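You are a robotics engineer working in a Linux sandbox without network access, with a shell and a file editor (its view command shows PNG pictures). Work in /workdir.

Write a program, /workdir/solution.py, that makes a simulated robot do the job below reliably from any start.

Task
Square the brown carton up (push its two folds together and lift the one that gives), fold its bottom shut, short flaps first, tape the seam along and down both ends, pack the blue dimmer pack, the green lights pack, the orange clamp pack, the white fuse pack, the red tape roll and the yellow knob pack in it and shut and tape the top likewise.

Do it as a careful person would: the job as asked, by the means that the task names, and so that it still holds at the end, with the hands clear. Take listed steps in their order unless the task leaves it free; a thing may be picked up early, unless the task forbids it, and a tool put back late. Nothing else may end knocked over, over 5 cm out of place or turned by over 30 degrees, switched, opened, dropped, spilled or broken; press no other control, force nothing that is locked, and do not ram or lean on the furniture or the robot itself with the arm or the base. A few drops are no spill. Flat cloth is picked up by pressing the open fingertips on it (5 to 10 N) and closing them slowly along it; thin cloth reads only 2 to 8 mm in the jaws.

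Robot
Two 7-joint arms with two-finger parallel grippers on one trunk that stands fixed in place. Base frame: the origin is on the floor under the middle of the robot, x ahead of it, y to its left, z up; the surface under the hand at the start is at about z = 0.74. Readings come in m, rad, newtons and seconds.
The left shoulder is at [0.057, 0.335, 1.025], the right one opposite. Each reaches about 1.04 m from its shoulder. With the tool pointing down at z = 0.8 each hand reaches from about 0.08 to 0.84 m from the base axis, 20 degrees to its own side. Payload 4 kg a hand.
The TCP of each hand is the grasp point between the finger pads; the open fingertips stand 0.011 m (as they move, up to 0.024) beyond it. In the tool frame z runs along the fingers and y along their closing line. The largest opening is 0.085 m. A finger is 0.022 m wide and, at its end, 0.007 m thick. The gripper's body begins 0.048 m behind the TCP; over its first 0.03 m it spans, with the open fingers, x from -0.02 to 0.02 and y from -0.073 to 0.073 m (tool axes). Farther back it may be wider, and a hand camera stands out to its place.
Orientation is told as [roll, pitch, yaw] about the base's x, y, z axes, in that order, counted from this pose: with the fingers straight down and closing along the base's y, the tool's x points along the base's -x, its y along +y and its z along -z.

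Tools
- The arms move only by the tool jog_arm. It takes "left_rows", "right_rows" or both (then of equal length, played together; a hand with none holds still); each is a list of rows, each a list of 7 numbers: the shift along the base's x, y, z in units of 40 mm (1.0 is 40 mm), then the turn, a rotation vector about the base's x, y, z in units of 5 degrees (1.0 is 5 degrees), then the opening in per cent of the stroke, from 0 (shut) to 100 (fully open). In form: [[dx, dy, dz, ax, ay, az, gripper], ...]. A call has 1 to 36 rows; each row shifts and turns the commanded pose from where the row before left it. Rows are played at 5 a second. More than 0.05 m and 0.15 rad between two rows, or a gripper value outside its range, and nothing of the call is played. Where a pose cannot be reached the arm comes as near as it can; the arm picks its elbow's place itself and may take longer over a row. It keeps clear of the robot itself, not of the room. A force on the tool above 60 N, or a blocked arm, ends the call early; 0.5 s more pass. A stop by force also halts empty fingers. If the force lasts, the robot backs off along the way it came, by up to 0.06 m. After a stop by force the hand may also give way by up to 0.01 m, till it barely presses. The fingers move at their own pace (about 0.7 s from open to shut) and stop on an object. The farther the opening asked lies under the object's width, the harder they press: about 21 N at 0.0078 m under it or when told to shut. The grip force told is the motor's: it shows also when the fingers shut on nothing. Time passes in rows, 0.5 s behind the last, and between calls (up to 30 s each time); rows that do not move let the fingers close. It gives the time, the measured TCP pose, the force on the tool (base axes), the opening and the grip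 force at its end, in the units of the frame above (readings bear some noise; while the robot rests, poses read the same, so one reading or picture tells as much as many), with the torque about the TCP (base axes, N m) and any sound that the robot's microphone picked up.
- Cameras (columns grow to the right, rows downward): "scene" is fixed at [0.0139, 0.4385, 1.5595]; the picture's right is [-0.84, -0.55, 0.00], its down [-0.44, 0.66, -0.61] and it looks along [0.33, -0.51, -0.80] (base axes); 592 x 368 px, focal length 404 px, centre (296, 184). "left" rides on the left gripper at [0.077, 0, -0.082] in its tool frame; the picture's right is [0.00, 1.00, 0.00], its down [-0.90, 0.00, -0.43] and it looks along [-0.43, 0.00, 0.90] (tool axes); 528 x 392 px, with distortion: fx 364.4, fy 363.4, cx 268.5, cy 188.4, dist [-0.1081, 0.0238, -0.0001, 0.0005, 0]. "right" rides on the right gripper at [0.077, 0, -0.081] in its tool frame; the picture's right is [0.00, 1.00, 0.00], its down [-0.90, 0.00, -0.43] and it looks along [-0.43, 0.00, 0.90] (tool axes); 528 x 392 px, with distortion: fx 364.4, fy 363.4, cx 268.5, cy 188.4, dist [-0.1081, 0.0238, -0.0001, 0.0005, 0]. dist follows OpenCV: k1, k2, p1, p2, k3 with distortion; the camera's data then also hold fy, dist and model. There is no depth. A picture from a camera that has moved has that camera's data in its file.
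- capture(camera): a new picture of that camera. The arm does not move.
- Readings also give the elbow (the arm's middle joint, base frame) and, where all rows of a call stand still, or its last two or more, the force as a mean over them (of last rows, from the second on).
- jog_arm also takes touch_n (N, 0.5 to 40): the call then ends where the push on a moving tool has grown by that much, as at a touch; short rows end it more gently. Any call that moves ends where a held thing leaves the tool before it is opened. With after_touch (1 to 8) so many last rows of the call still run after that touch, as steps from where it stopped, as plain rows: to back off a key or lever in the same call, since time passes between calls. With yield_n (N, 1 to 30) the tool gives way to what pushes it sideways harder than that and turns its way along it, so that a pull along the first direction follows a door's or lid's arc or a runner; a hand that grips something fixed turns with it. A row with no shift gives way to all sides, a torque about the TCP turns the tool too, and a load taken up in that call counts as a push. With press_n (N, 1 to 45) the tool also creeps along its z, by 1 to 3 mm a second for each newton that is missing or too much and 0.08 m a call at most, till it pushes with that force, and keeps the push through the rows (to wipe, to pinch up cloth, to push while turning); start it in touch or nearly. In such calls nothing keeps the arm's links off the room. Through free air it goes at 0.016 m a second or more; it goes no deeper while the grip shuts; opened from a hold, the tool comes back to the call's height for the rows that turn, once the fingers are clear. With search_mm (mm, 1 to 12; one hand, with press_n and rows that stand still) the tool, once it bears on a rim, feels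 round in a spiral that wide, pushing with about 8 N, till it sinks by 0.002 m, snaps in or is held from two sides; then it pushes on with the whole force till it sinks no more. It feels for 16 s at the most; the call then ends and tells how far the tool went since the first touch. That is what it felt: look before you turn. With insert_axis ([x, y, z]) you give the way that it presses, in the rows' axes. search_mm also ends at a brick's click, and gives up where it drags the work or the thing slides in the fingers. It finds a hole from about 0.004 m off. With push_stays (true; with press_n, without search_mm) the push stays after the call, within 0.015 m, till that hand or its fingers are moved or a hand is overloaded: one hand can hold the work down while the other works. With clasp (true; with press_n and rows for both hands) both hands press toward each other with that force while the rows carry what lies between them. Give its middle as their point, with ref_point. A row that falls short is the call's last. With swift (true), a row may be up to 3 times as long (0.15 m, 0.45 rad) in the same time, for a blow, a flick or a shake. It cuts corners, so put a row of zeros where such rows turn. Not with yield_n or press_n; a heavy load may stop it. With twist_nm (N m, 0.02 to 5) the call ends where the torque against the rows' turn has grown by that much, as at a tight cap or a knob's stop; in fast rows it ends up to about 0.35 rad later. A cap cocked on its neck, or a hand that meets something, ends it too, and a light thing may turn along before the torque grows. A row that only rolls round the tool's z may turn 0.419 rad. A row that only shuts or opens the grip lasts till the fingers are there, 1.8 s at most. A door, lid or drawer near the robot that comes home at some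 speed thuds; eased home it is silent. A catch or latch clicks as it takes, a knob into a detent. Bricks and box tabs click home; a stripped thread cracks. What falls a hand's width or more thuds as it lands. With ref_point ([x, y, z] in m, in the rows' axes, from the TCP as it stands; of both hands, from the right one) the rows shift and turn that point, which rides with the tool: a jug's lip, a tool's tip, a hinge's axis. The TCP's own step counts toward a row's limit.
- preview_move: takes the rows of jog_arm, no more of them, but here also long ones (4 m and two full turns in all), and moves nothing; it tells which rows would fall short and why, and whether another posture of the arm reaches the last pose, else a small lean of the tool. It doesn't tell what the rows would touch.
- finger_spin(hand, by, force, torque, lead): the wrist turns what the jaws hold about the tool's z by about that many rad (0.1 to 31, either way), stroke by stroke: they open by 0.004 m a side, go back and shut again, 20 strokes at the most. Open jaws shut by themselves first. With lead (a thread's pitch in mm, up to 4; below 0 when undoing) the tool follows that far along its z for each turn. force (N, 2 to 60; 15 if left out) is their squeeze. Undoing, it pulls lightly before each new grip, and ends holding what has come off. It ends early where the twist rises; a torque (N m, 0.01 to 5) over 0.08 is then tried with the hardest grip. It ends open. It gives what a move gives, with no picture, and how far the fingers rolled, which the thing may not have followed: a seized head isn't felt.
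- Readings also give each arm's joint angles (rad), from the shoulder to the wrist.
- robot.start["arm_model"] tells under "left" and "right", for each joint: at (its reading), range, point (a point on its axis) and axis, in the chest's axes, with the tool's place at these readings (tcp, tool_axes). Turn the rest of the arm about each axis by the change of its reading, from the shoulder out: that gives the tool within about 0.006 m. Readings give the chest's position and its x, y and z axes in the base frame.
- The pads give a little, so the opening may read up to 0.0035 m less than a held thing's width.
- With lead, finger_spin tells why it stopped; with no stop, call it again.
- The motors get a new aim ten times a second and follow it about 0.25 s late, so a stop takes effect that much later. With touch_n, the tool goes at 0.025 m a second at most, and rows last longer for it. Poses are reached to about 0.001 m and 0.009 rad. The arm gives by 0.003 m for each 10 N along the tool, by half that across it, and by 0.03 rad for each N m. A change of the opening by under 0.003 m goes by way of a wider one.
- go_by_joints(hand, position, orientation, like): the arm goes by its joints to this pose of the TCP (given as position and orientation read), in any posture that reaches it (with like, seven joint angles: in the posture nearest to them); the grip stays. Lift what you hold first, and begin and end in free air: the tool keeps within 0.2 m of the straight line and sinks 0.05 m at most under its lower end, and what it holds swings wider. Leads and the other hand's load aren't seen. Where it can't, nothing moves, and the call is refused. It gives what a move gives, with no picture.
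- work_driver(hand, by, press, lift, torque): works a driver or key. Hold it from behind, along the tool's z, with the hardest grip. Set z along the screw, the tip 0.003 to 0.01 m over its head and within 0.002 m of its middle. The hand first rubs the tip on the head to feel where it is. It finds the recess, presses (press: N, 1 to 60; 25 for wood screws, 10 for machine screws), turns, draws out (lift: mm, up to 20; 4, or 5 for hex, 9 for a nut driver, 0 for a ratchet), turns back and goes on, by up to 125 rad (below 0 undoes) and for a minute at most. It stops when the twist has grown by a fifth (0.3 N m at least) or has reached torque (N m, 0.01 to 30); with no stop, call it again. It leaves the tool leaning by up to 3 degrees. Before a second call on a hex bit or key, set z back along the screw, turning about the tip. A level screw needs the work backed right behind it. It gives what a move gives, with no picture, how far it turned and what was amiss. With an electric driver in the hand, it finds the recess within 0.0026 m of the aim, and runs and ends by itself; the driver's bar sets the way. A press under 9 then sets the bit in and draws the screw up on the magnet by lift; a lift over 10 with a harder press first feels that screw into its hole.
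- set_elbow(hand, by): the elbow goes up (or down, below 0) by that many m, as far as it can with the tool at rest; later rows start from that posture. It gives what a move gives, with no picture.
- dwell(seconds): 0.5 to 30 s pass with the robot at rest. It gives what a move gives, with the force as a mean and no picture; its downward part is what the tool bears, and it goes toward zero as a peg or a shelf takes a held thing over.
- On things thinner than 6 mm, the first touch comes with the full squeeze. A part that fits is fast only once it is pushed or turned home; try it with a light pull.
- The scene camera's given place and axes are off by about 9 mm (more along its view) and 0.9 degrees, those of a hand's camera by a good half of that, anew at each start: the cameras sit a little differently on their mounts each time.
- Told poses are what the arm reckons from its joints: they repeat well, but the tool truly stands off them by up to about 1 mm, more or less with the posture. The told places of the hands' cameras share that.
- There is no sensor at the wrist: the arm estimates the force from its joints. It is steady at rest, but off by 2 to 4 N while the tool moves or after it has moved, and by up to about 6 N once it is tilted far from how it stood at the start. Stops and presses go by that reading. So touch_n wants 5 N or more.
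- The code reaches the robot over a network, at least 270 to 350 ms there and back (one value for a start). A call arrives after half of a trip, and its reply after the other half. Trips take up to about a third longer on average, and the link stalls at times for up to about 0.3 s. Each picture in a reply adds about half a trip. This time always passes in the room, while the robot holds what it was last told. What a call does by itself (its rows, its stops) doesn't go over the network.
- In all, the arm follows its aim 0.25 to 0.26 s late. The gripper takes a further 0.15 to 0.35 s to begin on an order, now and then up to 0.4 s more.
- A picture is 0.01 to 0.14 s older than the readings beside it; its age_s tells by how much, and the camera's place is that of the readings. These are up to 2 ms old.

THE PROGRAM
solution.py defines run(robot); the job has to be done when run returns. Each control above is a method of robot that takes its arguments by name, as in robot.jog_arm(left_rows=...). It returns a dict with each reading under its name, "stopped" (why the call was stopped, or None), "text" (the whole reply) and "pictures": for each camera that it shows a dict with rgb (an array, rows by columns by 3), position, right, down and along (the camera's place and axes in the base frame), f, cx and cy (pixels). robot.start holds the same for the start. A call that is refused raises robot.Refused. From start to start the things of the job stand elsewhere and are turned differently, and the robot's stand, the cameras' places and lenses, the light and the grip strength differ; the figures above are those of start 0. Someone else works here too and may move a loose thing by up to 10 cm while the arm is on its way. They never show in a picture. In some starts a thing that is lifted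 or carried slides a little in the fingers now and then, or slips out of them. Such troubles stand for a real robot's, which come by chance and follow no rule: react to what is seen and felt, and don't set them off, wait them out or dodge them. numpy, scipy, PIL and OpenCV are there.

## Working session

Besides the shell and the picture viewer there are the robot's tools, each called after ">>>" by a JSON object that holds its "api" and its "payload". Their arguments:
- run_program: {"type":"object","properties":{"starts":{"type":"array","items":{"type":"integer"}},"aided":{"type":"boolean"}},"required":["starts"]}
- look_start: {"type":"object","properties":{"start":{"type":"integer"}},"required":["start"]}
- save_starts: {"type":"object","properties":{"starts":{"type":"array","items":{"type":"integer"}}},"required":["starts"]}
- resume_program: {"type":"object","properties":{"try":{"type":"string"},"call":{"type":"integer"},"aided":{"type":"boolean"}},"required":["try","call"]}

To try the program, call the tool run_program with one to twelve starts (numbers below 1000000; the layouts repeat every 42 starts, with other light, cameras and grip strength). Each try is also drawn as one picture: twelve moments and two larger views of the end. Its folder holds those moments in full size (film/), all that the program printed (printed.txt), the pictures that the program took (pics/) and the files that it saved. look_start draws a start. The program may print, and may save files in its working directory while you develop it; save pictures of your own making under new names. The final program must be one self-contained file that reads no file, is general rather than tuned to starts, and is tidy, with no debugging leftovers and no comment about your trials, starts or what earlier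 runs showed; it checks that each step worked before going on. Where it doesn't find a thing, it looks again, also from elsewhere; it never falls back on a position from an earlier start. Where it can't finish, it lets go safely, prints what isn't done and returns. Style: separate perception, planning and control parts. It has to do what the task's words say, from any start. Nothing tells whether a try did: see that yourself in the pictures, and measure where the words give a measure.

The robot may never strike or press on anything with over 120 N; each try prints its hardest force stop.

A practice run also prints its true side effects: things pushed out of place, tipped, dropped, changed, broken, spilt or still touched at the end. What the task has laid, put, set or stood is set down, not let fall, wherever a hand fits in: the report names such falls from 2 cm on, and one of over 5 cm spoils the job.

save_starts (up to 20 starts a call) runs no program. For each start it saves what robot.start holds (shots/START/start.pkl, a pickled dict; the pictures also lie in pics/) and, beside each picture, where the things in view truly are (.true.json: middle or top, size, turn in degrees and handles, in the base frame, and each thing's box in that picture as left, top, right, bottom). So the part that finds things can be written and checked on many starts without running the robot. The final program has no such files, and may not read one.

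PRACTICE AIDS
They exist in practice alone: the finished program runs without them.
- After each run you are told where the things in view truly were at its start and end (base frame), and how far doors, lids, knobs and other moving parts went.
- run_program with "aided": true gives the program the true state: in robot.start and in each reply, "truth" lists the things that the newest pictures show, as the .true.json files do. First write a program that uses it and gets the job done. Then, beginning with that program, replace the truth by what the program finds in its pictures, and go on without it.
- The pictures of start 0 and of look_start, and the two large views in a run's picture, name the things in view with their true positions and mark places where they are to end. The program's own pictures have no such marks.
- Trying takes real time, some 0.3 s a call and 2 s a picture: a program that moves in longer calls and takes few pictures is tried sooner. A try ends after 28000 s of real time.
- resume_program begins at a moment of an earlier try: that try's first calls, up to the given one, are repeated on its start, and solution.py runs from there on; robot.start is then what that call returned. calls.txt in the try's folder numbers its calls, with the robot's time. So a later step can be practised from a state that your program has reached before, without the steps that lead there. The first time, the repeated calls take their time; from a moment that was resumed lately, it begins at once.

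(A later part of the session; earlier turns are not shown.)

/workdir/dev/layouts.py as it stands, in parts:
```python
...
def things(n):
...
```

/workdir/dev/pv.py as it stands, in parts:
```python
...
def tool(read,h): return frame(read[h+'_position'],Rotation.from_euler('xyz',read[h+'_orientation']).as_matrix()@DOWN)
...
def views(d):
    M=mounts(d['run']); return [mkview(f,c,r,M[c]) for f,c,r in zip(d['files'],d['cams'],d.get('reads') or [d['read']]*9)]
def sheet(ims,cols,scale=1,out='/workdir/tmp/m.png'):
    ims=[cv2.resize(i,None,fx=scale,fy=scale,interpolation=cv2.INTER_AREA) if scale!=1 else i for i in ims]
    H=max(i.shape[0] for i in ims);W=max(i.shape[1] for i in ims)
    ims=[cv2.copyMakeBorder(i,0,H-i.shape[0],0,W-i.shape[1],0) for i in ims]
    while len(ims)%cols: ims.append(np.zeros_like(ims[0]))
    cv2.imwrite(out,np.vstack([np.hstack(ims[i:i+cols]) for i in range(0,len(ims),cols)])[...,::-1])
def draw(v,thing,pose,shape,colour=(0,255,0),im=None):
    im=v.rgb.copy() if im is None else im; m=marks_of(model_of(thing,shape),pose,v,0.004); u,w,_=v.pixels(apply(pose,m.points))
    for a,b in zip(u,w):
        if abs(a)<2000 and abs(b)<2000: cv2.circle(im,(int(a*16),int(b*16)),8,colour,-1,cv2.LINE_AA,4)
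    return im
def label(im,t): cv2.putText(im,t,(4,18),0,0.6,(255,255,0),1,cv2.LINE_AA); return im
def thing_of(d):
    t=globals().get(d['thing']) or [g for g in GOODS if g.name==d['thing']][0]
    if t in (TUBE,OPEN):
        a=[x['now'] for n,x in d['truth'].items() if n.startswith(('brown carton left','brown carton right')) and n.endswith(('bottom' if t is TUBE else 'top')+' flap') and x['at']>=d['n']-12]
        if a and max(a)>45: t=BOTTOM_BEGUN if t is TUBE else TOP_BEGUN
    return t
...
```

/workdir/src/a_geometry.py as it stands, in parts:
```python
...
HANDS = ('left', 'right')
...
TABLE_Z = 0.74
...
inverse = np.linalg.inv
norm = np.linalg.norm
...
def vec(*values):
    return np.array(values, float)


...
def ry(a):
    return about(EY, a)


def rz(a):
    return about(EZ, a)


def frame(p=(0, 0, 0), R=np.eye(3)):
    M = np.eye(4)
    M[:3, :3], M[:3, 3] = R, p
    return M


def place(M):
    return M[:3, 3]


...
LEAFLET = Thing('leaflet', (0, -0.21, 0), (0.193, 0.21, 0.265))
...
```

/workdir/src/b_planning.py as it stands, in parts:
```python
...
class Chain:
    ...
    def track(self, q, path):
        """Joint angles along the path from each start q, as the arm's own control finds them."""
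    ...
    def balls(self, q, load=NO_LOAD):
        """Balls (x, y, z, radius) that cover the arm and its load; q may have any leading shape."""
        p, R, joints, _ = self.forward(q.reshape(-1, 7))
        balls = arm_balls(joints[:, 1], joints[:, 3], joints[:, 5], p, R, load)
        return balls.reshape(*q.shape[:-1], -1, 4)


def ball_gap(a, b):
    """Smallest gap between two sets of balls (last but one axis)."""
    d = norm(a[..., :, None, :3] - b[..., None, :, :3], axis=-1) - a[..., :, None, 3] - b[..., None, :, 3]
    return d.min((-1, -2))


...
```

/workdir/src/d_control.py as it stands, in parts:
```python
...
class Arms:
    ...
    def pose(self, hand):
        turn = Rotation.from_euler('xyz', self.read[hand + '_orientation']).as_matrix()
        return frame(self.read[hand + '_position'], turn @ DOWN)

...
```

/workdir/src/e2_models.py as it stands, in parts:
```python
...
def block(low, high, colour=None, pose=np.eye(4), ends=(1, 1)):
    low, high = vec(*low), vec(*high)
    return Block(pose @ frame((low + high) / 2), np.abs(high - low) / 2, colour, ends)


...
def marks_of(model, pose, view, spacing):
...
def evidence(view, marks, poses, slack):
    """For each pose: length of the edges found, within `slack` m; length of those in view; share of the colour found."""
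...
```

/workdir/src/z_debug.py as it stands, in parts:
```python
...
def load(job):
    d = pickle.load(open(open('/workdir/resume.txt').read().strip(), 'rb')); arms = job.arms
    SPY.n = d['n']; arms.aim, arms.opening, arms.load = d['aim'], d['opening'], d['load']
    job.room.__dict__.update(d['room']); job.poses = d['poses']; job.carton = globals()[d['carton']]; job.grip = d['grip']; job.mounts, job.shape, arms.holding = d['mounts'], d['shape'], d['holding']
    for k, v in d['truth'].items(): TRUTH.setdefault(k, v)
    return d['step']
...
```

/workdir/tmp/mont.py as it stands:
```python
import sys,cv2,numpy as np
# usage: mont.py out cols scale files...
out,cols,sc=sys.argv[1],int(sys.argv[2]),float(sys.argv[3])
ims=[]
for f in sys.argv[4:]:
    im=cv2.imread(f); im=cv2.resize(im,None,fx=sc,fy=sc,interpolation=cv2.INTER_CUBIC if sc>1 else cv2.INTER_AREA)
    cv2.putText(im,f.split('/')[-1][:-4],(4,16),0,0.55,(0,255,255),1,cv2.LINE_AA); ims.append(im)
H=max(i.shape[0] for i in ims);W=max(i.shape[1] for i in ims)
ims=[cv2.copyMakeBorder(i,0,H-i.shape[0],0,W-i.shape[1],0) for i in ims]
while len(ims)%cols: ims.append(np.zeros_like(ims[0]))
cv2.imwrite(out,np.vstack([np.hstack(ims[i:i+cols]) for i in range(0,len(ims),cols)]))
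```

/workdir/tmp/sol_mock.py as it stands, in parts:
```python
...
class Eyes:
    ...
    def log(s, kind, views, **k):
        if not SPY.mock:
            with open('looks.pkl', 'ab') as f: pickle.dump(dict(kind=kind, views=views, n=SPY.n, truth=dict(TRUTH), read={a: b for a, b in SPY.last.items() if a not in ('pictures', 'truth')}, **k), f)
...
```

```bash
cd /workdir; cut -c1-200 runs/050_start19/out.txt; echo; cut -c1-200 runs/050_start26/out.txt
```

```text
[0 0s] STEP 0 find the things call 0
[7 9s] table 0.19 -0.746
[19 31s] mount 6 [ 6.1 -2.  -0.7] [-0.07  0.18  0.25]
[19 31s] mount 6 [ 3.6 -1.8 -0.1] [-0.16  0.14 -0.04]
[19 31s] table 0.198 -0.746
[19 31s] NOT FOUND LEAFLET r [ 0.567 -0.199] 0 off 11 e0.32 c0.07 s0.18 
[21 43s] NOT FOUND LEAFLET l [ 0.562 -0.191] 0 off 8 e0.24 c0.74 s0.99 
[23 46s] find LEAFLET l [ 0.521 -0.198] 0 off 39 e0.29 c0.60 s0.95 
[25 49s] find LEAFLET l [ 0.521 -0.197] 0 off 2 e0.31 c0.60 s1.00 
[25 49s] find FLAT r [ 0.37  -0.124] -0 off 21 e0.43 c0.56 s0.58 err [ 0.4  0.7  0.  -0.2] 
[25 49s] find GUN r [ 0.553 -0.574] 1 off 52 e0.38 c0.38 s0.66 err [1.3 1.5 0.  1.5] 
[25 49s] find GOODS_BOARD l [0.39 0.14] 0 off 126 e0.53 c0.60 s0.89 err [-0.1 -0.4  0.   0.2] 
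[25 49s] find blue dimmer p l [0.489 0.192] -88 off 167 e0.40 c0.78 s0.81 err [-1.1  0.   0.   0.5] 
[25 49s] find green lights  l [0.489 0.086] -92 off 174 e0.42 c0.62 s0.81 err [-0.8  0.2  0.   0.1] 
[25 49s] find orange clamp  l [0.388 0.192] -93 off 101 e0.49 c0.70 s1.00 err [-1.5  0.3  0.   0.3] 
[25 49s] find white fuse pa l [0.389 0.086] -87 off 95 e0.57 c0.91 s1.00 err [-0.6 -0.3  0.  -1.3] 
[25 49s] find red tape roll l [0.291 0.191] -66 off 111 e0.46 c0.94 s1.00 err [-0.7 -0.6  0.5  0. ] 
[25 49s] find yellow knob p l [0.291 0.086] 86 off 147 e0.50 c0.83 s1.00 err [-0.7 -0.4  0.   0.1] 
[25 49s] STEP 1 square the carton up call 25
[27 65s] find FLAT l [ 0.369 -0.126] 0 off 3 e0.44 c0.98 s1.00 err [-0.6 -0.7  0.   0.1] 
[27 65s]   spot lay_ready 0.1s [ 0.348 -0.146] 0 0.1 [0.7 0. ]
[27 65s]   plan square_up lay_ready 0.1s cost 100.0 []
[29 71s] moved FLAT 5 e0.43 c0.74 s0.51 true [-0.6 -0.7  0.   0.1]
[30 74s] pressed L F[ 0. -0. 10.] e[-0. -2.  7.] w85.9 R F[-0.  2. -1.] e[-0.  0.  0.] w85.2
[33 79s] find FLAT l [ 0.353 -0.14 ] -0 off 9 e0.45 c0.99 s1.00 err [-1.1 -0.7  0.   0.2] 
[33 79s]   spot lay_ready 0.0s [ 0.353 -0.14 ] -0 0.3 [0.3 0. ]
[37 92s] down L F[-0. -3.  1.] e[-0.  0.  1.] w60.5 R F[-3.  1.  1.] e[-1.  0.  0.] w85.2
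[38 94s] push L F[ 2. 36. 13.] e[ 1. 23.  0.] w62.4 R F[ -4. -37.  -0.] e[  7. -22.   0.] w85.7
[39 97s] open L F[ 2. 12.  4.] e[1. 9. 0.] w60.5 R F[-2. -8. -0.] e[ 1. -5.  1.] w85.7
[39 97s] push 12.105950659433597
  [40] TEXT ['stopped in row 8 (left hand): the held thing left the tool; the commanded pose is now the measured one']
  [42] TEXT ['stopped in row 7 (right hand): the held thing left the tool; the commanded pose is now the measured one']
[45 116s] find LYING l [ 0.352 -0.286] 91 off 37 e0.42 c0.84 s0.86 [-2  2  1  0  2] err [-2.2 -6.7  0.   0.6] 
[47 120s] find LYING l [ 0.352 -0.284] 90 off 2 e0.37 c0.83 s0.81 [0 0 0 0 4] err [-2.2 -5.3  0.   0.3] 
[47 120s] STEP 2 stand it bottom up call 47
[47 120s]   spot station 4.4s [ 0.358 -0.121] 65 0.1 [2. 0. 0. 0. 0. 0.]
[47 120s]   spot stand_up 2.6s [ 0.378 -0.121] 85 0.0 [0.6 0.1]
[50 141s] moved LYING 5 e0.36 c0.73 s0.65 true [-2.2 -5.3  0.   0.3]
[51 144s] clasped L F[-1. 11.  1.] e[-1.  6. -1.] w61.2 R F[ 1. -9.  2.] e[ 1. -6.  0.] w60.7
[52 150s] landed L F[ 0. 14.  4.] e[2. 5. 2.] w61.9 R F[ -4. -16.   5.] e[ 1. -7.  2.] w61.7
  [53] TEXT ['stopped in row 3 (left hand): the held thing left the tool; the commanded pose is now the measured one']
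[59 162s] find TUBE l [ 0.379 -0.122] 85 off 1 e0.29 c0.97 s1.00 [-1  0  0  0  0] err [-0.4 -0.6  0.   0.1] 
[63 180s] pinched L F[ 3. -1. -1.] e[ 0. -0.  1.] w3.6 R F[-1. -0.  0.] e[-0. -0. -0.] w60.5
[67 190s] find TUBE l [ 0.381 -0.091] 55 off 7 e0.28 c0.97 s1.00 [5 0 0 0 0] err [-0.3 -0.2  0.   0.2] 
[67 190s] STEP 3 fold its bottom shut call 67
[71 206s] pushed L F[ 0. -3.  2.] e[-0. -0.  0.] w0.0 R F[ 1.  2. -1.] e[0. 0. 0.] w0.0
[75 215s] find BOTTOM_BEGUN l [ 0.38  -0.091] 54 off 3 e0.42 c0.93 s1.00 [ 0 90  0 86 -1] err [-1.1  0.2  0.  -0.4] 
[79 230s] pushed L F[2. 1. 8.] e[ 1. -0.  5.] w0.0 R F[-3. -0.  8.] e[-0. -0.  4.] w0.0
[83 243s] find BOTTOM_FOLDED l [ 0.38  -0.091] 55 off 2 e0.53 c0.94 s1.00 [ 1 83 48 91 47] err [-0.9  0.2  0.   0.3] 
[83 243s] STEP 4 tape its bottom call 83
[85 248s] find GUN r [ 0.552 -0.573] 0 off 5 e0.46 c0.65 s1.00 err [0.4 3.  0.  0.3] 
[87 253s] moved GUN 8 e0.36 c0.57 s0.78 true [0.4 3.  0.  0.3]
[89 257s] find GUN r [ 0.551 -0.572] 1 off 2 e0.47 c0.66 s1.00 err [-0.4  3.6  0.   0.6] 
[91 262s] moved GUN 6 e0.38 c0.57 s0.78 true [-0.4  3.6  0.   0.6]
[93 267s] gripped L F[ 0. -2. -1.] e[ 0. -1.  0.] w84.7 R F[-2.  1. -1.] e[-0. -0.  0.] w22.1
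[96 274s] lifted L F[ 1. -1. -1.] e[ 0. -1.  0.] w84.7 R F[-2.  2. -6.] e[-1. -1.  0.] w22.1
[96 274s] 32.4
[97 274s] in hand [ 1. -2. -4.] 0.4 true [-0.  0.  0.] -1.6
[105 294s] in hand [ 0. -2. -4.] 1.2 true [-1.  0. -1.] -1.1
[106 298s] straddled L F[ 1. -0. 14.] e[-0. -1. 10.] w72.5 R F[-1.  1. -4.] e[-0. -0.  0.] w22.1
[108 302s] lag 0.0127 0.0
[109 303s] lag 0.01 -0.0031958880432325764
[109 303s] far L F[ 0. -3. 15.] e[ 0. -1. 10.] w72.5 R F[ 2.  4. -3.] e[2. 1. 1.] w22.1
[110 308s] half L F[ 1. -1. 16.] e[ 0. -1. 10.] w72.5 R F[ 0.  1. 10.] e[0. 1. 7.] w22.1
  [111] TEXT ['stopped in row 3 (left hand): the held thing left the tool; the commanded pose is now the measured one']
[112 312s] elbow [0.0189] [0.0189]
[114 321s] along L F[ 2. -3.  0.] e[ 0.  0. -2.] w70.1 R F[-0.  2.  5.] e[1. 0. 3.] w22.3
[114 321s] elbow [0.6259] [0.]
[116 326s] steadied L F[ 1.  1. 26.] e[ 2. -1. 13.] w41.5 R F[0. 1. 6.] e[1. 0. 3.] w22.3
[117 326s] in hand NONE true [0. 0. 0.] 1.2
[119 331s] lag 0.005 0.0
[119 331s] near L F[ 1.  2. 25.] e[ 2. -1. 13.] w41.5 R F[-7. -5. -3.] e[-1. -2. -1.] w22.1
[120 334s] leg L F[ 1.  2. 26.] e[ 2. -1. 13.] w41.5 R F[-4. -4. -5.] e[-1. -2.  0.] w22.3
  [121] TEXT ['heard: snap']
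[121 336s] cut L F[-0.  0. 25.] e[ 2. -1. 13.] w41.5 R F[-5. -5. -5.] e[-2. -2. -0.] w22.3
[121 336s] ['rip', 'rip', 'rip', 'rip', 'rip', 'rip', 'rip', 'rip', 'rip', 'rip', 'rip', 'rip', 'snap']
  [122] TEXT ['stopped in row 11 (left hand): the held thing left the tool; the commanded pose is now the measured one']
[123 341s] ['rip', 'rip', 'rip', 'rip', 'rip', 'rip', 'rip', 'rip', 'rip', 'rip', 'rip', 'rip', 'snap']
[125 345s] in hand [ 0. -2. -3.] 3.4 true [-0.  0. -0.] 2.5
[131 362s] find BOTTOM_TAPED l [ 0.381 -0.092] 55 off 1 e0.53 c0.68 s1.00 [ 1 90 90 90 90] err [-0.7  0.4  0.   0.3] 
[133 368s] tape 1 0.61 0.062
[133 368s]   plan tape check_tape 0.0s cost 100.0 []
[137 378s] tape -1 0.83 0.062
[137 378s] STEP 5 turn it over call 137
[137 378s]   spot turn_over 2.8s [ 0.358 -0.096] -5 0.1 [0.4 0.4]
[137 378s]   plan turn_over carry 1.2s cost 100.0 []
[137 378s]   plan turn_over carry 0.9s cost 100.0 []
[146 404s] clasped L F[-9.  5.  1.] e[-4.  3. -1.] w60.7 R F[ 7. -7.  0.] e[ 5. -5.  0.] w60.5
[148 417s] landed L F[-0. 13.  3.] e[1. 6. 0.] w61.7 R F[ -3. -12.   4.] e[ 0. -6. -0.] w61.7
  [149] TEXT ['stopped in row 3 (right hand): the held thing left the tool; the commanded pose is now the measured one']
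[152 423s] find OPEN l [ 0.356 -0.119] -4 off 4 e0.29 c0.91 s1.00 [0 0 3 2 0] err [-2.4  1.1  1.5  0.3] 
[152 423s]   spot station 3.4s [ 0.358 -0.146] 65 0.1 [0.  0.2 0.  0.  0.  0.  0. ]
[152 423s]   plan turn_over swing_to 7.1s cost 100.0 []
[154 444s] moved OPEN 6 e0.31 c0.73 s0.58 true [-2.4  1.1  1.5  0.3]
[156 448s] pinched L F[2. 2. 1.] e[0. 0. 1.] w3.6 R F[-2.  0.  1.] e[-0.  0.  0.] w60.5
[160 460s] find OPEN l [ 0.358 -0.144] 65 off 2 e0.31 c0.85 s0.92 [0 1 1 0 8] err [-1.1  0.5  0.   0.5] 
[160 460s] STEP 6 pack the blue dimmer pack call 160
[160 460s]   plan main pack 0.3s cost 100.0 []
[160 460s]   plan main pack 0.7s cost 100.0 []
[167 486s] gripped blue dimmer pack L F[ 3. -2.  2.] e[-0.  1.  1.] w49.9 R F[-1. -1.  0.] e[-0.  0.  0.] w85.2
[169 491s] in hand [ 0. -0.  2.] -0.8 true [-1. -0.  0.] tilt 0
[170 495s] put L F[ 2. -3.  0.] e[-1.  1. -0.] w49.9 R F[-2.  1. -1.] e[-0.  0.  0.] w85.2
[173 498s] packed blue dimmer pack [-42.  -0. -25.] 0 0
[173 498s] STEP 7 pack the green lights pack call 173
[177 509s] gripped green lights pack L F[ 2. -0. -2.] e[1. 1. 0.] w51.1 R F[-2.  2.  0.] e[-0.  0.  0.] w85.2
[179 512s] in hand [1. 0. 3.] -0.2 true [-1. -0.  0.] tilt 0
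[180 516s] put L F[2. 0. 0.] e[ 0.  0. -1.] w51.1 R F[-1. -0. -1.] e[0. 0. 0.] w85.2
[183 519s] packed green lights pack [ 45.  -0. -25.] -1 0
[183 519s] STEP 8 pack the orange clamp pack call 183
[187 532s] gripped orange clamp pack L F[ 1. -1. -1.] e[ 0. -0.  0.] w42.0 R F[-3. -1.  0.] e[0. 0. 0.] w85.2
[189 536s] in hand [1. 0. 1.] -1.3 true [ 0.  0. -0.] tilt 0
[190 540s] put L F[ 2. -1. -1.] e[-1.  0. -0.] w42.0 R F[-1. -1.  0.] e[0. 0. 0.] w85.2
[193 544s] packed orange clamp pack [-58.  -0.  10.] 0 0
[193 544s] STEP 9 pack the white fuse pack call 193
[197 553s] gripped white fuse pack L F[ 2. -2. -1.] e[-0.  0.  0.] w36.0 R F[-1.  0.  0.] e[0. 0. 0.] w85.2
[199 557s] in hand [-5.  0. -3.] -10.7 true [0. 0. 0.] tilt 0
[200 560s] put L F[ 0. -1.  7.] e[0. 2. 5.] w36.0 R F[-2. -0. -0.] e[-0.  0.  0.] w85.2
[203 565s] packed white fuse pack [4. 0. 6.] 0 0
[203 565s] STEP 10 pack the red tape roll call 203
[207 575s] gripped red tape roll L F[ 1. -1.  1.] e[-0. -0.  0.] w53.5 R F[-0. -0. -0.] e[0. 0. 0.] w85.2
[209 578s] in hand [-0.  0. -1.] 0.0 true [ 0.  1. -0.] tilt 1
[210 582s] put L F[ 0. -2.  2.] e[-1. -1.  1.] w53.3 R F[-2. -0. -1.] e[0. 0. 0.] w85.2
[213 585s] packed red tape roll [ 2.  0. 26.] -21 0
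[213 585s] STEP 11 pack the yellow knob pack call 213
[217 594s] gripped yellow knob pack L F[2. 0. 3.] e[ 0. -0.  1.] w45.1 R F[-1.  1. -1.] e[0. 0. 0.] w85.2
[219 600s] in hand [ 3. -2.  9.] -12.3 true [-0. -0.  0.] tilt 0
[220 603s] put L F[0. 1. 8.] e[ 1. -1.  6.] w45.1 R F[-0. -1. -2.] e[-0.  0.  0.] w85.2
[223 607s] packed yellow knob pack [56.  0. 19.] -90 29
[223 607s] STEP 12 fold its top shut call 223
[226 614s] moved OPEN 5 e0.37 c0.43 s0.41 true [-3.1  1.5  0.   0.5]
  [227] TEXT ['stopped in row 12 (right hand): the arm was blocked; the commanded pose is now the measured one']
[227 619s] FAILED (Trouble('an arm was stopped: stopped in row 12 (right hand): the arm was blocked; the commanded pose is now the measured one'), ['fold_top', 'fold', '<lambda>', 'push_flaps', 'play'

[0 0s] STEP 0 find the things call 0
[10 15s] table 0.298 -0.692
[22 38s] mount 6 [ 2.1 -1.6  3.8] [ 0.25  0.16 -0.13]
[22 38s] mount 6 [-5.   1.1 -1.9] [ 0.32 -0.4   0.28]
[22 38s] table 0.298 -0.694
[22 38s] NOT FOUND LEAFLET r [ 0.677 -0.139] 2 off 26 e0.35 c0.07 s0.19 
[22 38s]   plan search find 0.1s cost 100.0 []
[24 50s] NOT FOUND LEAFLET r [ 0.674 -0.145] 2 off 21 e0.23 c0.75 s0.86 
[26 56s] find LEAFLET r [ 0.634 -0.135] 1 off 31 e0.27 c0.65 s0.86 
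[28 62s] NOT FOUND LEAFLET l [ 0.634 -0.137] 2 off 3 e0.24 c0.62 s0.97 
[28 62s]   plan search find 0.0s cost 100.0 []
[30 67s] NOT FOUND LEAFLET r [ 0.634 -0.137] 2 off 4 e0.25 c0.62 s1.00 
[30 67s]   plan search find 0.0s cost 100.0 []
[32 70s] find LEAFLET r [ 0.853 -0.37 ] 0 off 327 e0.33 c0.72 s0.85 
[32 70s] FAILED (Trouble('the leaflet is not to be seen as it should be'), ['survey', 'find_things', 'search', 'find'])
```

View /workdir/runs/050_start19/film.png

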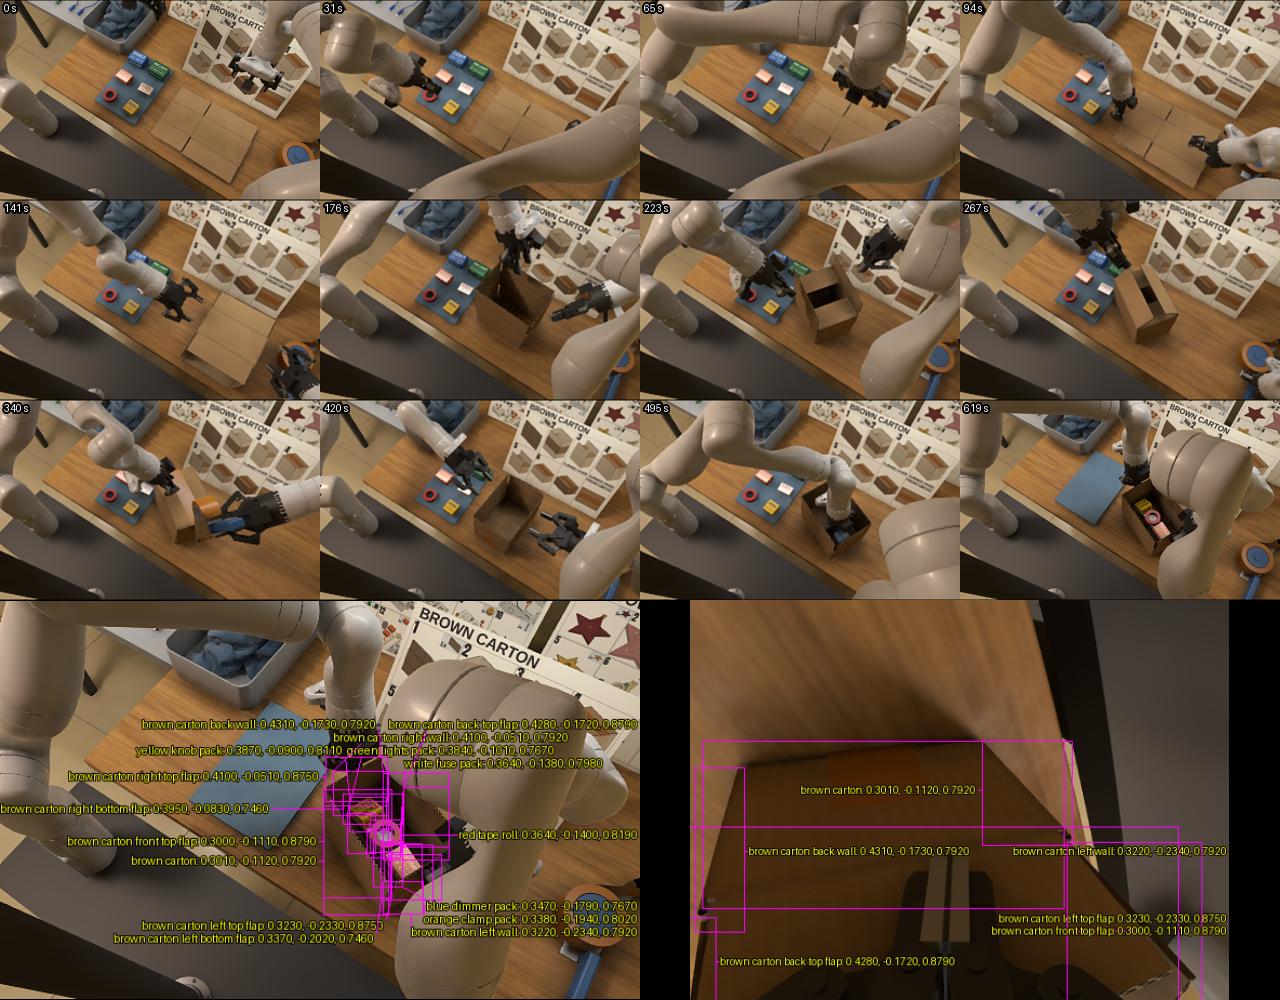

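```bash
cd /workdir; stat -c '%w %y %n' runs/050_start19/{out.txt,ck_0.pkl,ck_12.pkl} runs/050_start26/{out.txt,ck_0.pkl}; ls runs/050_start19 runs/050_start19/pics | head -120 | tr '\n' ' '; cat dev/pv.py dev/data.py dev/log.py tmp/p6.py
```

```text
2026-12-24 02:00:44.838242324 +0000 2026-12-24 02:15:34.579907501 +0000 runs/050_start19/out.txt
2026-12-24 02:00:44.842242325 +0000 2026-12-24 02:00:44.845818434 +0000 runs/050_start19/ck_0.pkl
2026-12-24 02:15:19.898279233 +0000 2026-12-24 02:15:19.901455772 +0000 runs/050_start19/ck_12.pkl
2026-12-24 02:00:44.842242325 +0000 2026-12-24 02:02:17.206246220 +0000 runs/050_start26/out.txt
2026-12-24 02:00:44.845818434 +0000 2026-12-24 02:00:44.846115854 +0000 runs/050_start26/ck_0.pkl
runs/050_start19: calls.txt ck_0.pkl ck_1.pkl ck_10.pkl ck_11.pkl ck_12.pkl ck_2.pkl ck_3.pkl ck_4.pkl ck_5.pkl ck_6.pkl ck_7.pkl ck_8.pkl ck_9.pkl film film.png log.txt looks.pkl out.txt pics printed.txt solution.py  runs/050_start19/pics: 000_left.json 000_left.png 000_right.json 000_right.png 000_scene.json 000_scene.png 002_left.json 002_left.png 003_right.json 003_right.png 006_left.json 006_left.png 007_right.json 007_right.png 008_scene.json 008_scene.png 010_left.json 010_left.png 011_right.json 011_right.png 014_left.json 014_left.png 015_right.json 015_right.png 017_left.json 017_left.png 018_right.json 018_right.png 021_left.json 021_left.png 022_right.json 022_right.png 025_left.json 025_left.png 027_left.json 027_left.png 030_left.json 030_left.png 033_left.json 033_left.png 036_left.json 036_left.png 041_left.json 041_left.png 044_left.json 044_left.png 045_right.json 045_right.png 058_left.json 058_left.png 060_left.json 060_left.png 063_left.json 063_left.png 064_right.json 064_right.png 075_left.json 075_left.png 078_left.json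 078_left.png 085_left.json 085_left.png 087_left.json 087_left.png 088_right.json 088_right.png 095_left.json 095_left.png 098_left.json 098_left.png 099_right.json 099_right.png 105_left.json 105_left.png 107_right.json 107_right.png 110_right.json 110_right.png 112_right.json 112_right.png 114_right.json 114_right.png 121_right.json 121_right.png 129_left.json 129_left.png 130_right.json 130_right.png 144_right.json 144_right.png 153_right.json 153_right.png 160_left.json 160_left.png 162_left.json """offline perception bench"""
import sys,time,glob,os,pickle
sys.path.insert(0,'/workdir/dev')
from data import *
for _f in sorted(glob.glob('/workdir/src/[a-c]_*.py'))+sorted(glob.glob('/workdir/src/e[0-9]_*.py')): exec(compile(open(_f).read(),_f,'exec'))
np.set_printoptions(precision=3,suppress=True,linewidth=170)
_s=open('/workdir/dev/stub.py').read(); exec(_s[_s.index('def shear_of'):_s.index('class Eyes')])
_st=pickle.load(open('/workdir/shots/19/start.pkl','rb')); PL=Planner(_st,Room())
def tool(read,h): return frame(read[h+'_position'],Rotation.from_euler('xyz',read[h+'_orientation']).as_matrix()@DOWN)
def mkview(f,cam,read,mount=None):
    v=View(picture(f),np.eye(4)); v.file=f; v.cam=cam
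    if mount is not None: v.pose=v.told@mount
    if cam!='scene':
        for c in finger_hulls(read[cam+'_width']): v.hide_hull(apply(tool(read,cam),c))
    for h in HANDS:
        if h!=cam: v.hide_balls(PL.chains[h].balls(np.array(read[h+'_joint angles'])))
    return v
def mounts(run):
    f=f'/workdir/runs/{run}/mounts.pkl'
    if not os.path.exists(f):
        L=load(run); M={d['cams'][0]:mount_error([mkview(*a) for a in zip(d['files'],d['cams'],d['reads'])]) for d in L if d['kind']=='calibrate'} or {h:mount_error([mkview(x,c,d['read']) for d in L for x,c in zip(d['files'],d['cams']) if c==h and d['kind'] in('bench','find','tape','calibrate')][:22]) for h in HANDS}
        M['scene']=np.eye(4); pickle.dump(M,open(f,'wb'))
    return pickle.load(open(f,'rb'))
def views(d):
    M=mounts(d['run']); return [mkview(f,c,r,M[c]) for f,c,r in zip(d['files'],d['cams'],d.get('reads') or [d['read']]*9)]
def sheet(ims,cols,scale=1,out='/workdir/tmp/m.png'):
    ims=[cv2.resize(i,None,fx=scale,fy=scale,interpolation=cv2.INTER_AREA) if scale!=1 else i for i in ims]
    H=max(i.shape[0] for i in ims);W=max(i.shape[1] for i in ims)
    ims=[cv2.copyMakeBorder(i,0,H-i.shape[0],0,W-i.shape[1],0) for i in ims]
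    while len(ims)%cols: ims.append(np.zeros_like(ims[0]))
    cv2.imwrite(out,np.vstack([np.hstack(ims[i:i+cols]) for i in range(0,len(ims),cols)])[...,::-1])
def draw(v,thing,pose,shape,colour=(0,255,0),im=None):
    im=v.rgb.copy() if im is None else im; m=marks_of(model_of(thing,shape),pose,v,0.004); u,w,_=v.pixels(apply(pose,m.points))
    for a,b in zip(u,w):
        if abs(a)<2000 and abs(b)<2000: cv2.circle(im,(int(a*16),int(b*16)),8,colour,-1,cv2.LINE_AA,4)
    return im
def label(im,t): cv2.putText(im,t,(4,18),0,0.6,(255,255,0),1,cv2.LINE_AA); return im
def thing_of(d):
    t=globals().get(d['thing']) or [g for g in GOODS if g.name==d['thing']][0]
    if t in (TUBE,OPEN):
        a=[x['now'] for n,x in d['truth'].items() if n.startswith(('brown carton left','brown carton right')) and n.endswith(('bottom' if t is TUBE else 'top')+' flap') and x['at']>=d['n']-12]
        if a and max(a)>45: t=BOTTOM_BEGUN if t is TUBE else TOP_BEGUN
    return t
def error(thing,pose,T):
    per=90 if thing.name.startswith('yellow') else 360 if thing in (FLAT,GUN) else 180
    R=pose[:3,:3]@T[:3,:3].T
    return np.r_[(place(pose)-place(T))[:2]*1000, 0 if 'red' in thing.name else wrap(atan2(R[1,0],R[0,0]),per)]
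"""logged looks with their pictures"""
import sys,json,cv2,numpy as np
sys.path.insert(0,'/workdir/dev')
from looks import looks
from pics import files
def picture(f):
    d=json.load(open(f[:-4]+'.json')); d['rgb']=cv2.imread(f)[...,::-1].copy(); d['file']=f; return d
def load(run):
    caps,F=files(run); m=dict(zip(caps,F)); out=[]
    for d in looks(run):
        try: d['files']=[m[n] for n,c in d['views']]
        except KeyError: continue
        d['cams']=[c for n,c in d['views']]; d['run']=run; out.append(d)
    return out
import sys,glob,numpy as np
from numpy import array,float64
d=sorted(glob.glob('runs/*'))[-1] if len(sys.argv)<4 else sys.argv[3]
a,b=int(sys.argv[1]),int(sys.argv[2])
for l in open(d+'/log.txt'):
    n,name,k,r=eval(l)
    if a<=n<=b:
        print(n,name,r['t'],r['stopped'])
        for h in ('left','right'): print('  ',h,r[h+'_position'],r[h+'_orientation'],'F',r[h+'_ft_force'],'w',r[h+'_width'],r[h+'_grasp_force'],'q',r[h+'_joint angles'])
        for x in r:
            if 'sound' in x or 'heard' in x: print('  ',x,r[x])
        for t in r.get('truth') or []:
            if 'gun' in t['name']: print('  ',t)
exec(open('/workdir/dev/pv.py').read())
ims=[]
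for a in sys.argv[1:]:
    run,n=a.split(':'); run=run[:3]+'_start'+run[3:]; d=[d for d in load(run) if d['n']==int(n)][0]
    th=thing_of(d); T=true_pose(th,d['near'],d['truth']); V=views(d); F=Fitter(th,V); sh=usual_shape(th)
    s0,p0=F.settle(T,sh,(0.004,0.002)); C=[F.settle(p,sh,(0.004,0.002)) for p in F.candidates(T,sh,(0.11,0.11),24)]
    sw,pw=max([c for c in C if norm(error(th,c[1],p0)*(1,1,2))>14],key=lambda c:c[0])
    print(a,'%.2f %.2f'%(s0,sw),error(th,p0,T).round(),error(th,pw,T).round())
    ims+=[label(draw(v,th,p0,sh,im=draw(v,th,pw,sh,(255,0,0))),a) for v in V[:1]]
sheet(ims,4,0.7)
```

```bash
cd /workdir; python3 dev/log.py 222 227 runs/050_start19 | cut -c1-250; cat runs/050_start19/printed.txt | tail -5; python3 - <<'E'
import numpy as np
from numpy import array,float64
for l in open('/workdir/runs/050_start19/log.txt'):
    n,name,k,r=eval(l)
    if n==227: print(np.round(k['right_rows'],2)[:16]); print(r['right_elbow'],r['left_elbow'])
E
cat > tmp/p7.py <<'E'
exec(open('/workdir/dev/pv.py').read())
ims=[]
for run in ('050_start19','050_start26'):
  for d in load(run):
    if d.get('thing')=='LEAFLET' and len(d['views'])<3:
        v=views(d)[-1]; ims.append(label(draw(v,LEAFLET,d['fit'][0],()),str(d['n'])))
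sheet(ims,3,0.75)
E
python3 tmp/p7.py
```

```text
222 jog_arm 607.4 None
   left [0.3834, -0.0921, 0.9734] [0.001, -0.335, 1.138] F [1.9, -1.6, -0.1] w 0.0559 0.0 q [0.892, 0.764, -0.387, 1.065, 0.499, 1.604, 0.747]
   right [0.3204, -0.5601, 1.1197] [-0.005, 0.005, 0.0] F [-0.3, -0.7, 0.1] w 0.0852 0.2 q [0.389, 0.14, 1.297, 1.566, -0.129, 1.538, -2.231]
224 jog_arm 613.8 None
   left [0.4219, -0.0137, 0.9548] [0.005, -0.258, -2.009] F [1.5, -1.1, -0.2] w 0.0 26.3 q [0.703, 0.489, 0.157, 1.555, -0.372, 1.093, -1.531]
   right [0.3041, -0.2785, 0.9515] [0.366, -0.244, 1.044] F [-1.8, -1.9, -1.2] w 0.0 20.4 q [0.581, 0.239, 0.956, 2.135, -0.492, 1.269, -1.412]
227 jog_arm 618.6 stopped in row 12 (right hand): the arm was blocked; the commanded pose is now the measured one
   left [0.4177, -0.0386, 0.889] [0.028, -0.121, -2.053] F [0.7, -1.7, 0.0] w 0.0 25.9 q [0.833, 0.593, 0.159, 1.581, -0.251, 0.934, -1.648]
   right [0.3146, -0.2472, 0.8847] [0.358, -0.128, 1.138] F [-0.9, -0.3, -0.2] w 0.0 20.5 q [0.651, 0.438, 0.853, 2.15, -0.585, 1.124, -1.4]
[[ 0.   -0.01 -1.01 -0.01 -0.06 -0.03  0.  ]
 [ 0.13  0.28  0.    0.    0.    0.    0.  ]
 [ 0.13  0.28  0.    0.    0.    0.    0.  ]
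 [ 0.14  0.3   0.03  0.    0.    0.    0.  ]
 [ 0.15  0.31 -0.06  0.    0.    0.    0.  ]
 [ 0.07  0.15 -0.08  0.    0.    0.    0.  ]
 [ 0.07  0.15 -0.08  0.    0.    0.    0.  ]
 [ 0.06  0.12 -0.12  0.    0.    0.    0.  ]
 [ 0.06  0.12 -0.12  0.    0.    0.    0.  ]
 [ 0.04  0.09 -0.16  0.    0.    0.    0.  ]
 [ 0.04  0.09 -0.16  0.    0.    0.    0.  ]
 [ 0.04  0.08 -0.28  0.    0.    0.    0.  ]
 [ 0.01  0.02 -0.24  0.    0.    0.    0.  ]
 [-0.01 -0.02 -0.25 -0.08  0.04  0.03  0.  ]
 [ 0.    0.    0.    0.    0.    0.    0.  ]
 [ 0.    0.    0.    0.    0.    0.    0.  ]]
[0.21, -0.225, 1.4038] [0.2232, 0.159, 1.3729]
```

View /workdir/tmp/m.png

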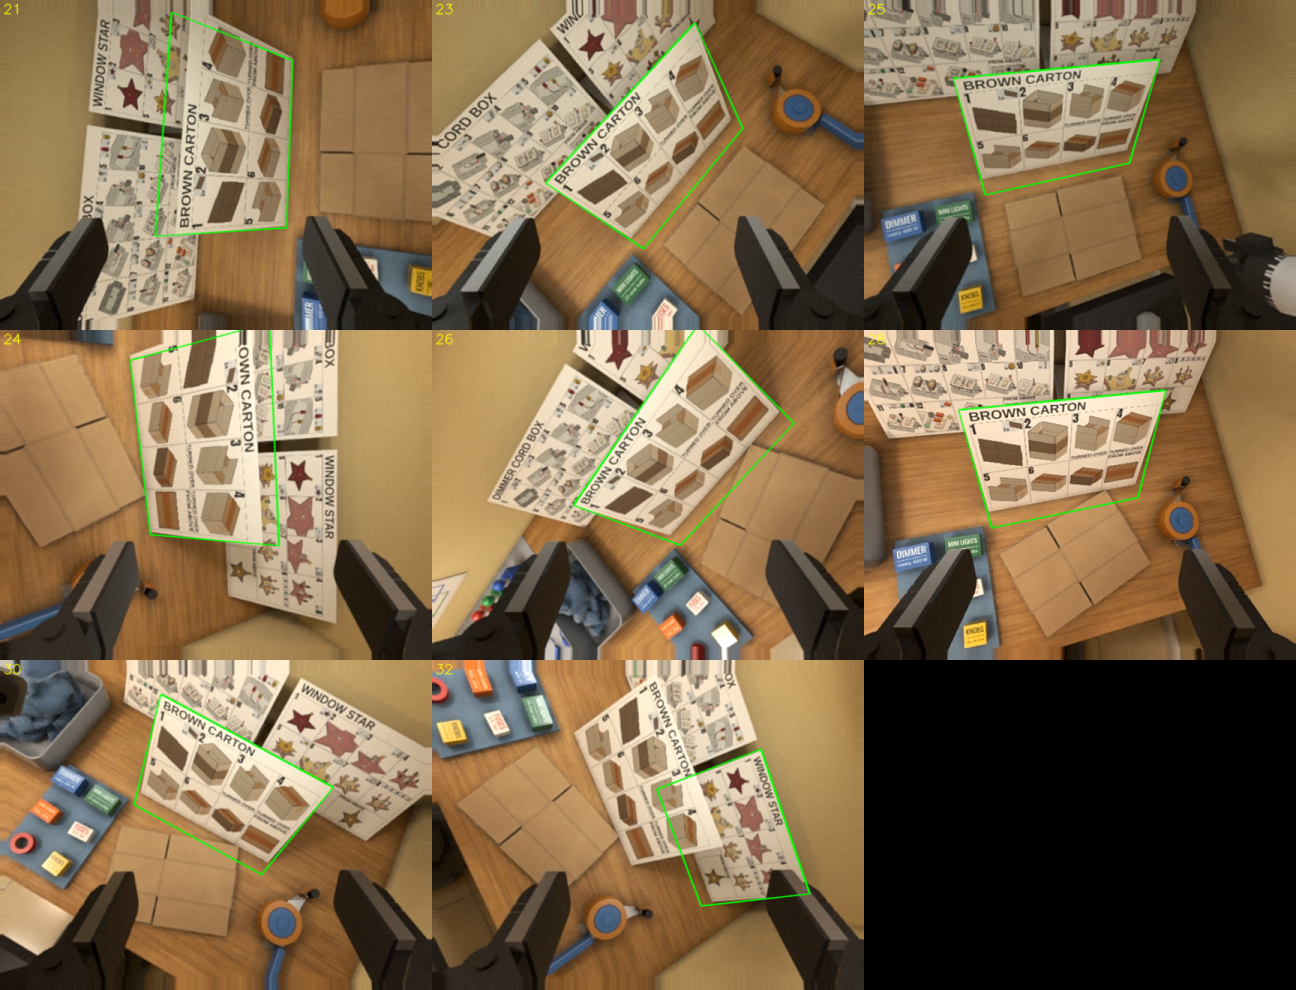

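```bash
cd /workdir; ls runs/050_start19/film; tail -3 runs/050_start19/calls.txt | cut -c1-300; cat > tmp/p8.py <<'E'
exec(open('/workdir/dev/pv.py').read())
from numpy import array,float64
L={}
for l in open('/workdir/runs/050_start19/log.txt'):
    n,name,k,r=eval(l); L[n]=(k,r)
r0=L[224][1]; k=L[227][0]; B={}
for h in HANDS:
    M=tool(r0,h); path=[]
    for r in k[h+'_rows'][:14]:
        M=frame(place(M)+0.04*vec(*r[:3]),Rotation.from_rotvec(np.radians(r[3:6])*5).as_matrix()@M[:3,:3]); path.append(M)
    c,m=PL.chains[h].track(np.array(r0[h+'_joint angles'])[None],path); B[h]=PL.chains[h].balls(c[0]); print(h,c[0,[0,5,10,11]],place(path[11]),'\n',B[h][11,[3,5,7,9,10,11,12]])
print(ball_gap(B['left'],B['right']))
a,b=B['left'][11],B['right'][11]; d=norm(a[:,None,:3]-b[None,:,:3],axis=-1)-a[:,None,3]-b[None,:,3]; print(np.unravel_index(d.argmin(),d.shape))
E
python3 tmp/p8.py; python3 tmp/mont.py tmp/m.png 2 1 $(ls runs/050_start19/film/* | tail -2) $(ls runs/050_start19/pics/*.png | tail -2)
```

```text
00_0s.png
01_31s.png
02_65s.png
03_94s.png
04_141s.png
05_176s.png
06_223s.png
07_267s.png
08_340s.png
09_420s.png
10_495s.png
11_619s.png
225 614.1 s capture
226 614.6 s capture
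227 618.6 s jog_arm
left [[ 0.691  0.537  0.141  1.626 -0.401  0.986 -1.481]
 [ 0.802  0.569  0.134  1.584 -0.4    0.963 -1.601]
 [ 0.842  0.619  0.123  1.589 -0.414  0.899 -1.625]
 [ 0.845  0.636  0.118  1.597 -0.421  0.873 -1.62 ]] [ 0.383 -0.091  0.871] 
 [[ 0.164  0.221  1.228  0.052]
 [ 0.23   0.146  1.363  0.062]
 [ 0.324  0.064  1.266  0.048]
 [ 0.417 -0.018  1.17   0.052]
 [ 0.411 -0.032  1.113  0.046]
 [ 0.403 -0.049  1.045  0.046]
 [ 0.395 -0.065  0.978  0.046]]
right [[ 0.52   0.338  0.929  2.206 -0.584  1.172 -1.272]
 [ 0.635  0.38   0.874  2.159 -0.677  1.155 -1.395]
 [ 0.644  0.46   0.823  2.162 -0.773  1.107 -1.367]
 [ 0.634  0.49   0.806  2.17  -0.806  1.086 -1.339]] [ 0.341 -0.2    0.87 ] 
 [[ 0.162 -0.263  1.246  0.052]
 [ 0.227 -0.216  1.394  0.062]
 [ 0.313 -0.266  1.272  0.048]
 [ 0.399 -0.316  1.151  0.052]
 [ 0.388 -0.294  1.097  0.046]
 [ 0.375 -0.268  1.033  0.046]
 [ 0.362 -0.242  0.97   0.046]]
[0.223 0.198 0.174 0.147 0.12  0.108 0.096 0.085 0.075 0.068 0.061 0.055 0.053 0.053]
(np.int64(13), np.int64(13))
```

View /workdir/tmp/m.png

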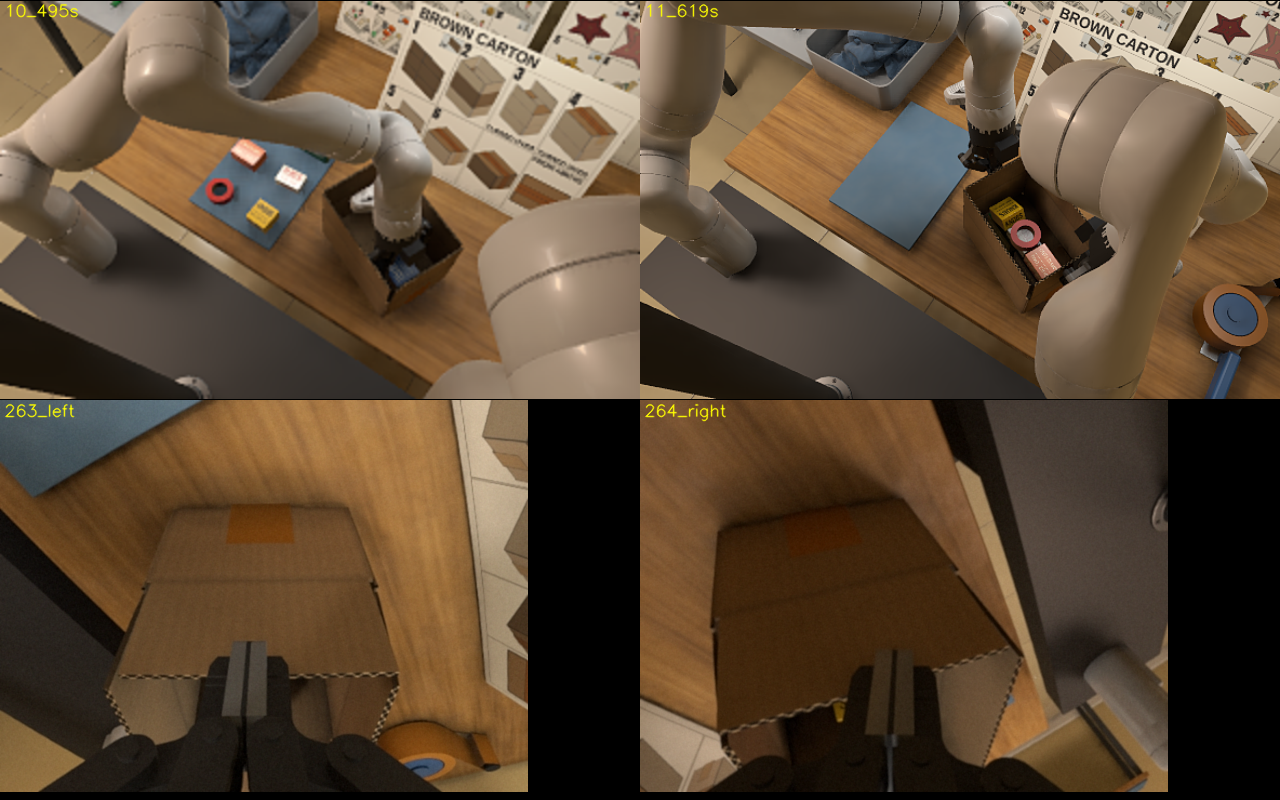

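```bash
cd /workdir; cat > tmp/p7.py <<'E'
exec(open('/workdir/dev/pv.py').read())
from scipy.optimize import minimize
for run,x0,y0 in (('050_start19',0.563,-0.195),('050_start26',0.663,-0.145)):
  V=[views(d)[-1] for d in load(run) if d.get('thing')=='LEAFLET' and len(d['views'])<3]
  def score(p,slack):
    x,y,yaw,lean,L,W=p
    model=[block((0,-W,0),(0.003,W,L),'white',frame(R=ry(lean)))]; pose=frame((x,y,TABLE_Z),rz(yaw))
    ms=[marks_of(model,pose,v,0.01) for v in V]
    return -sum(evidence(v,m,pose[None],slack)[0][0] for v,m in zip(V,ms))/sum(m.weights.sum() for m in ms)
  best=min(((score((x0,y0,0,l,L,0.21),0.004),l,L) for l in range(14,44,2) for L in np.arange(0.24,0.34,0.006)))
  p=np.array((x0,y0,0,*best[1:],0.21)); st=vec(.003,.003,.5,1,.004,.002)
  for k in (1,.5,.25):
    for it in range(4):
      for i in range(6):
        p=min((p+np.eye(6)[i]*st*k*j for j in range(-3,4)),key=lambda q:score(q,0))
  print(best,p,score(p,0))
ims=[]
for d in load('050_start19'):
    if d['kind']=='grip':
        v=views(d)[0]; ims.append(label(draw(v,thing_of(d),d['tool']@inverse(d['grip']),()),str(d['n'])))
sheet(ims,4,0.6)
E
python3 tmp/p7.py; python3 - <<'E'
import sys; sys.path.insert(0,'/workdir/dev')
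from layouts import things
for n in range(42):
    T={t['name']:t for t in things(n)}
    if 'carton leaflet' in T and 'goods board' in T: L=T['carton leaflet']; print(n,[round(a-b,3) for a,b in zip(L['centre'],T['goods board']['centre'])],L['yaw'],L['size'],end='; ')
E
```

```text
(np.float64(-0.3379881407861992), 28, np.float64(0.31200000000000006)) [ 0.562 -0.196  0.25  28.     0.312  0.209] -0.4959964714338212
(np.float64(-0.14950654854802034), 42, np.float64(0.29400000000000004)) [ 0.674 -0.143  1.5   35.5    0.292  0.208] -0.3532019304742506
0 [0.291, -0.335, 0.128] -91.0 [0.42, 0.193, 0.265]; 1 [0.317, -0.39, 0.128] -90.0 [0.42, 0.193, 0.265]; 2 [0.292, -0.348, 0.128] -94.0 [0.42, 0.193, 0.265]; Traceback (most recent call last):
  File "<stdin>", line 5, in <module>
KeyError: 'size'
```

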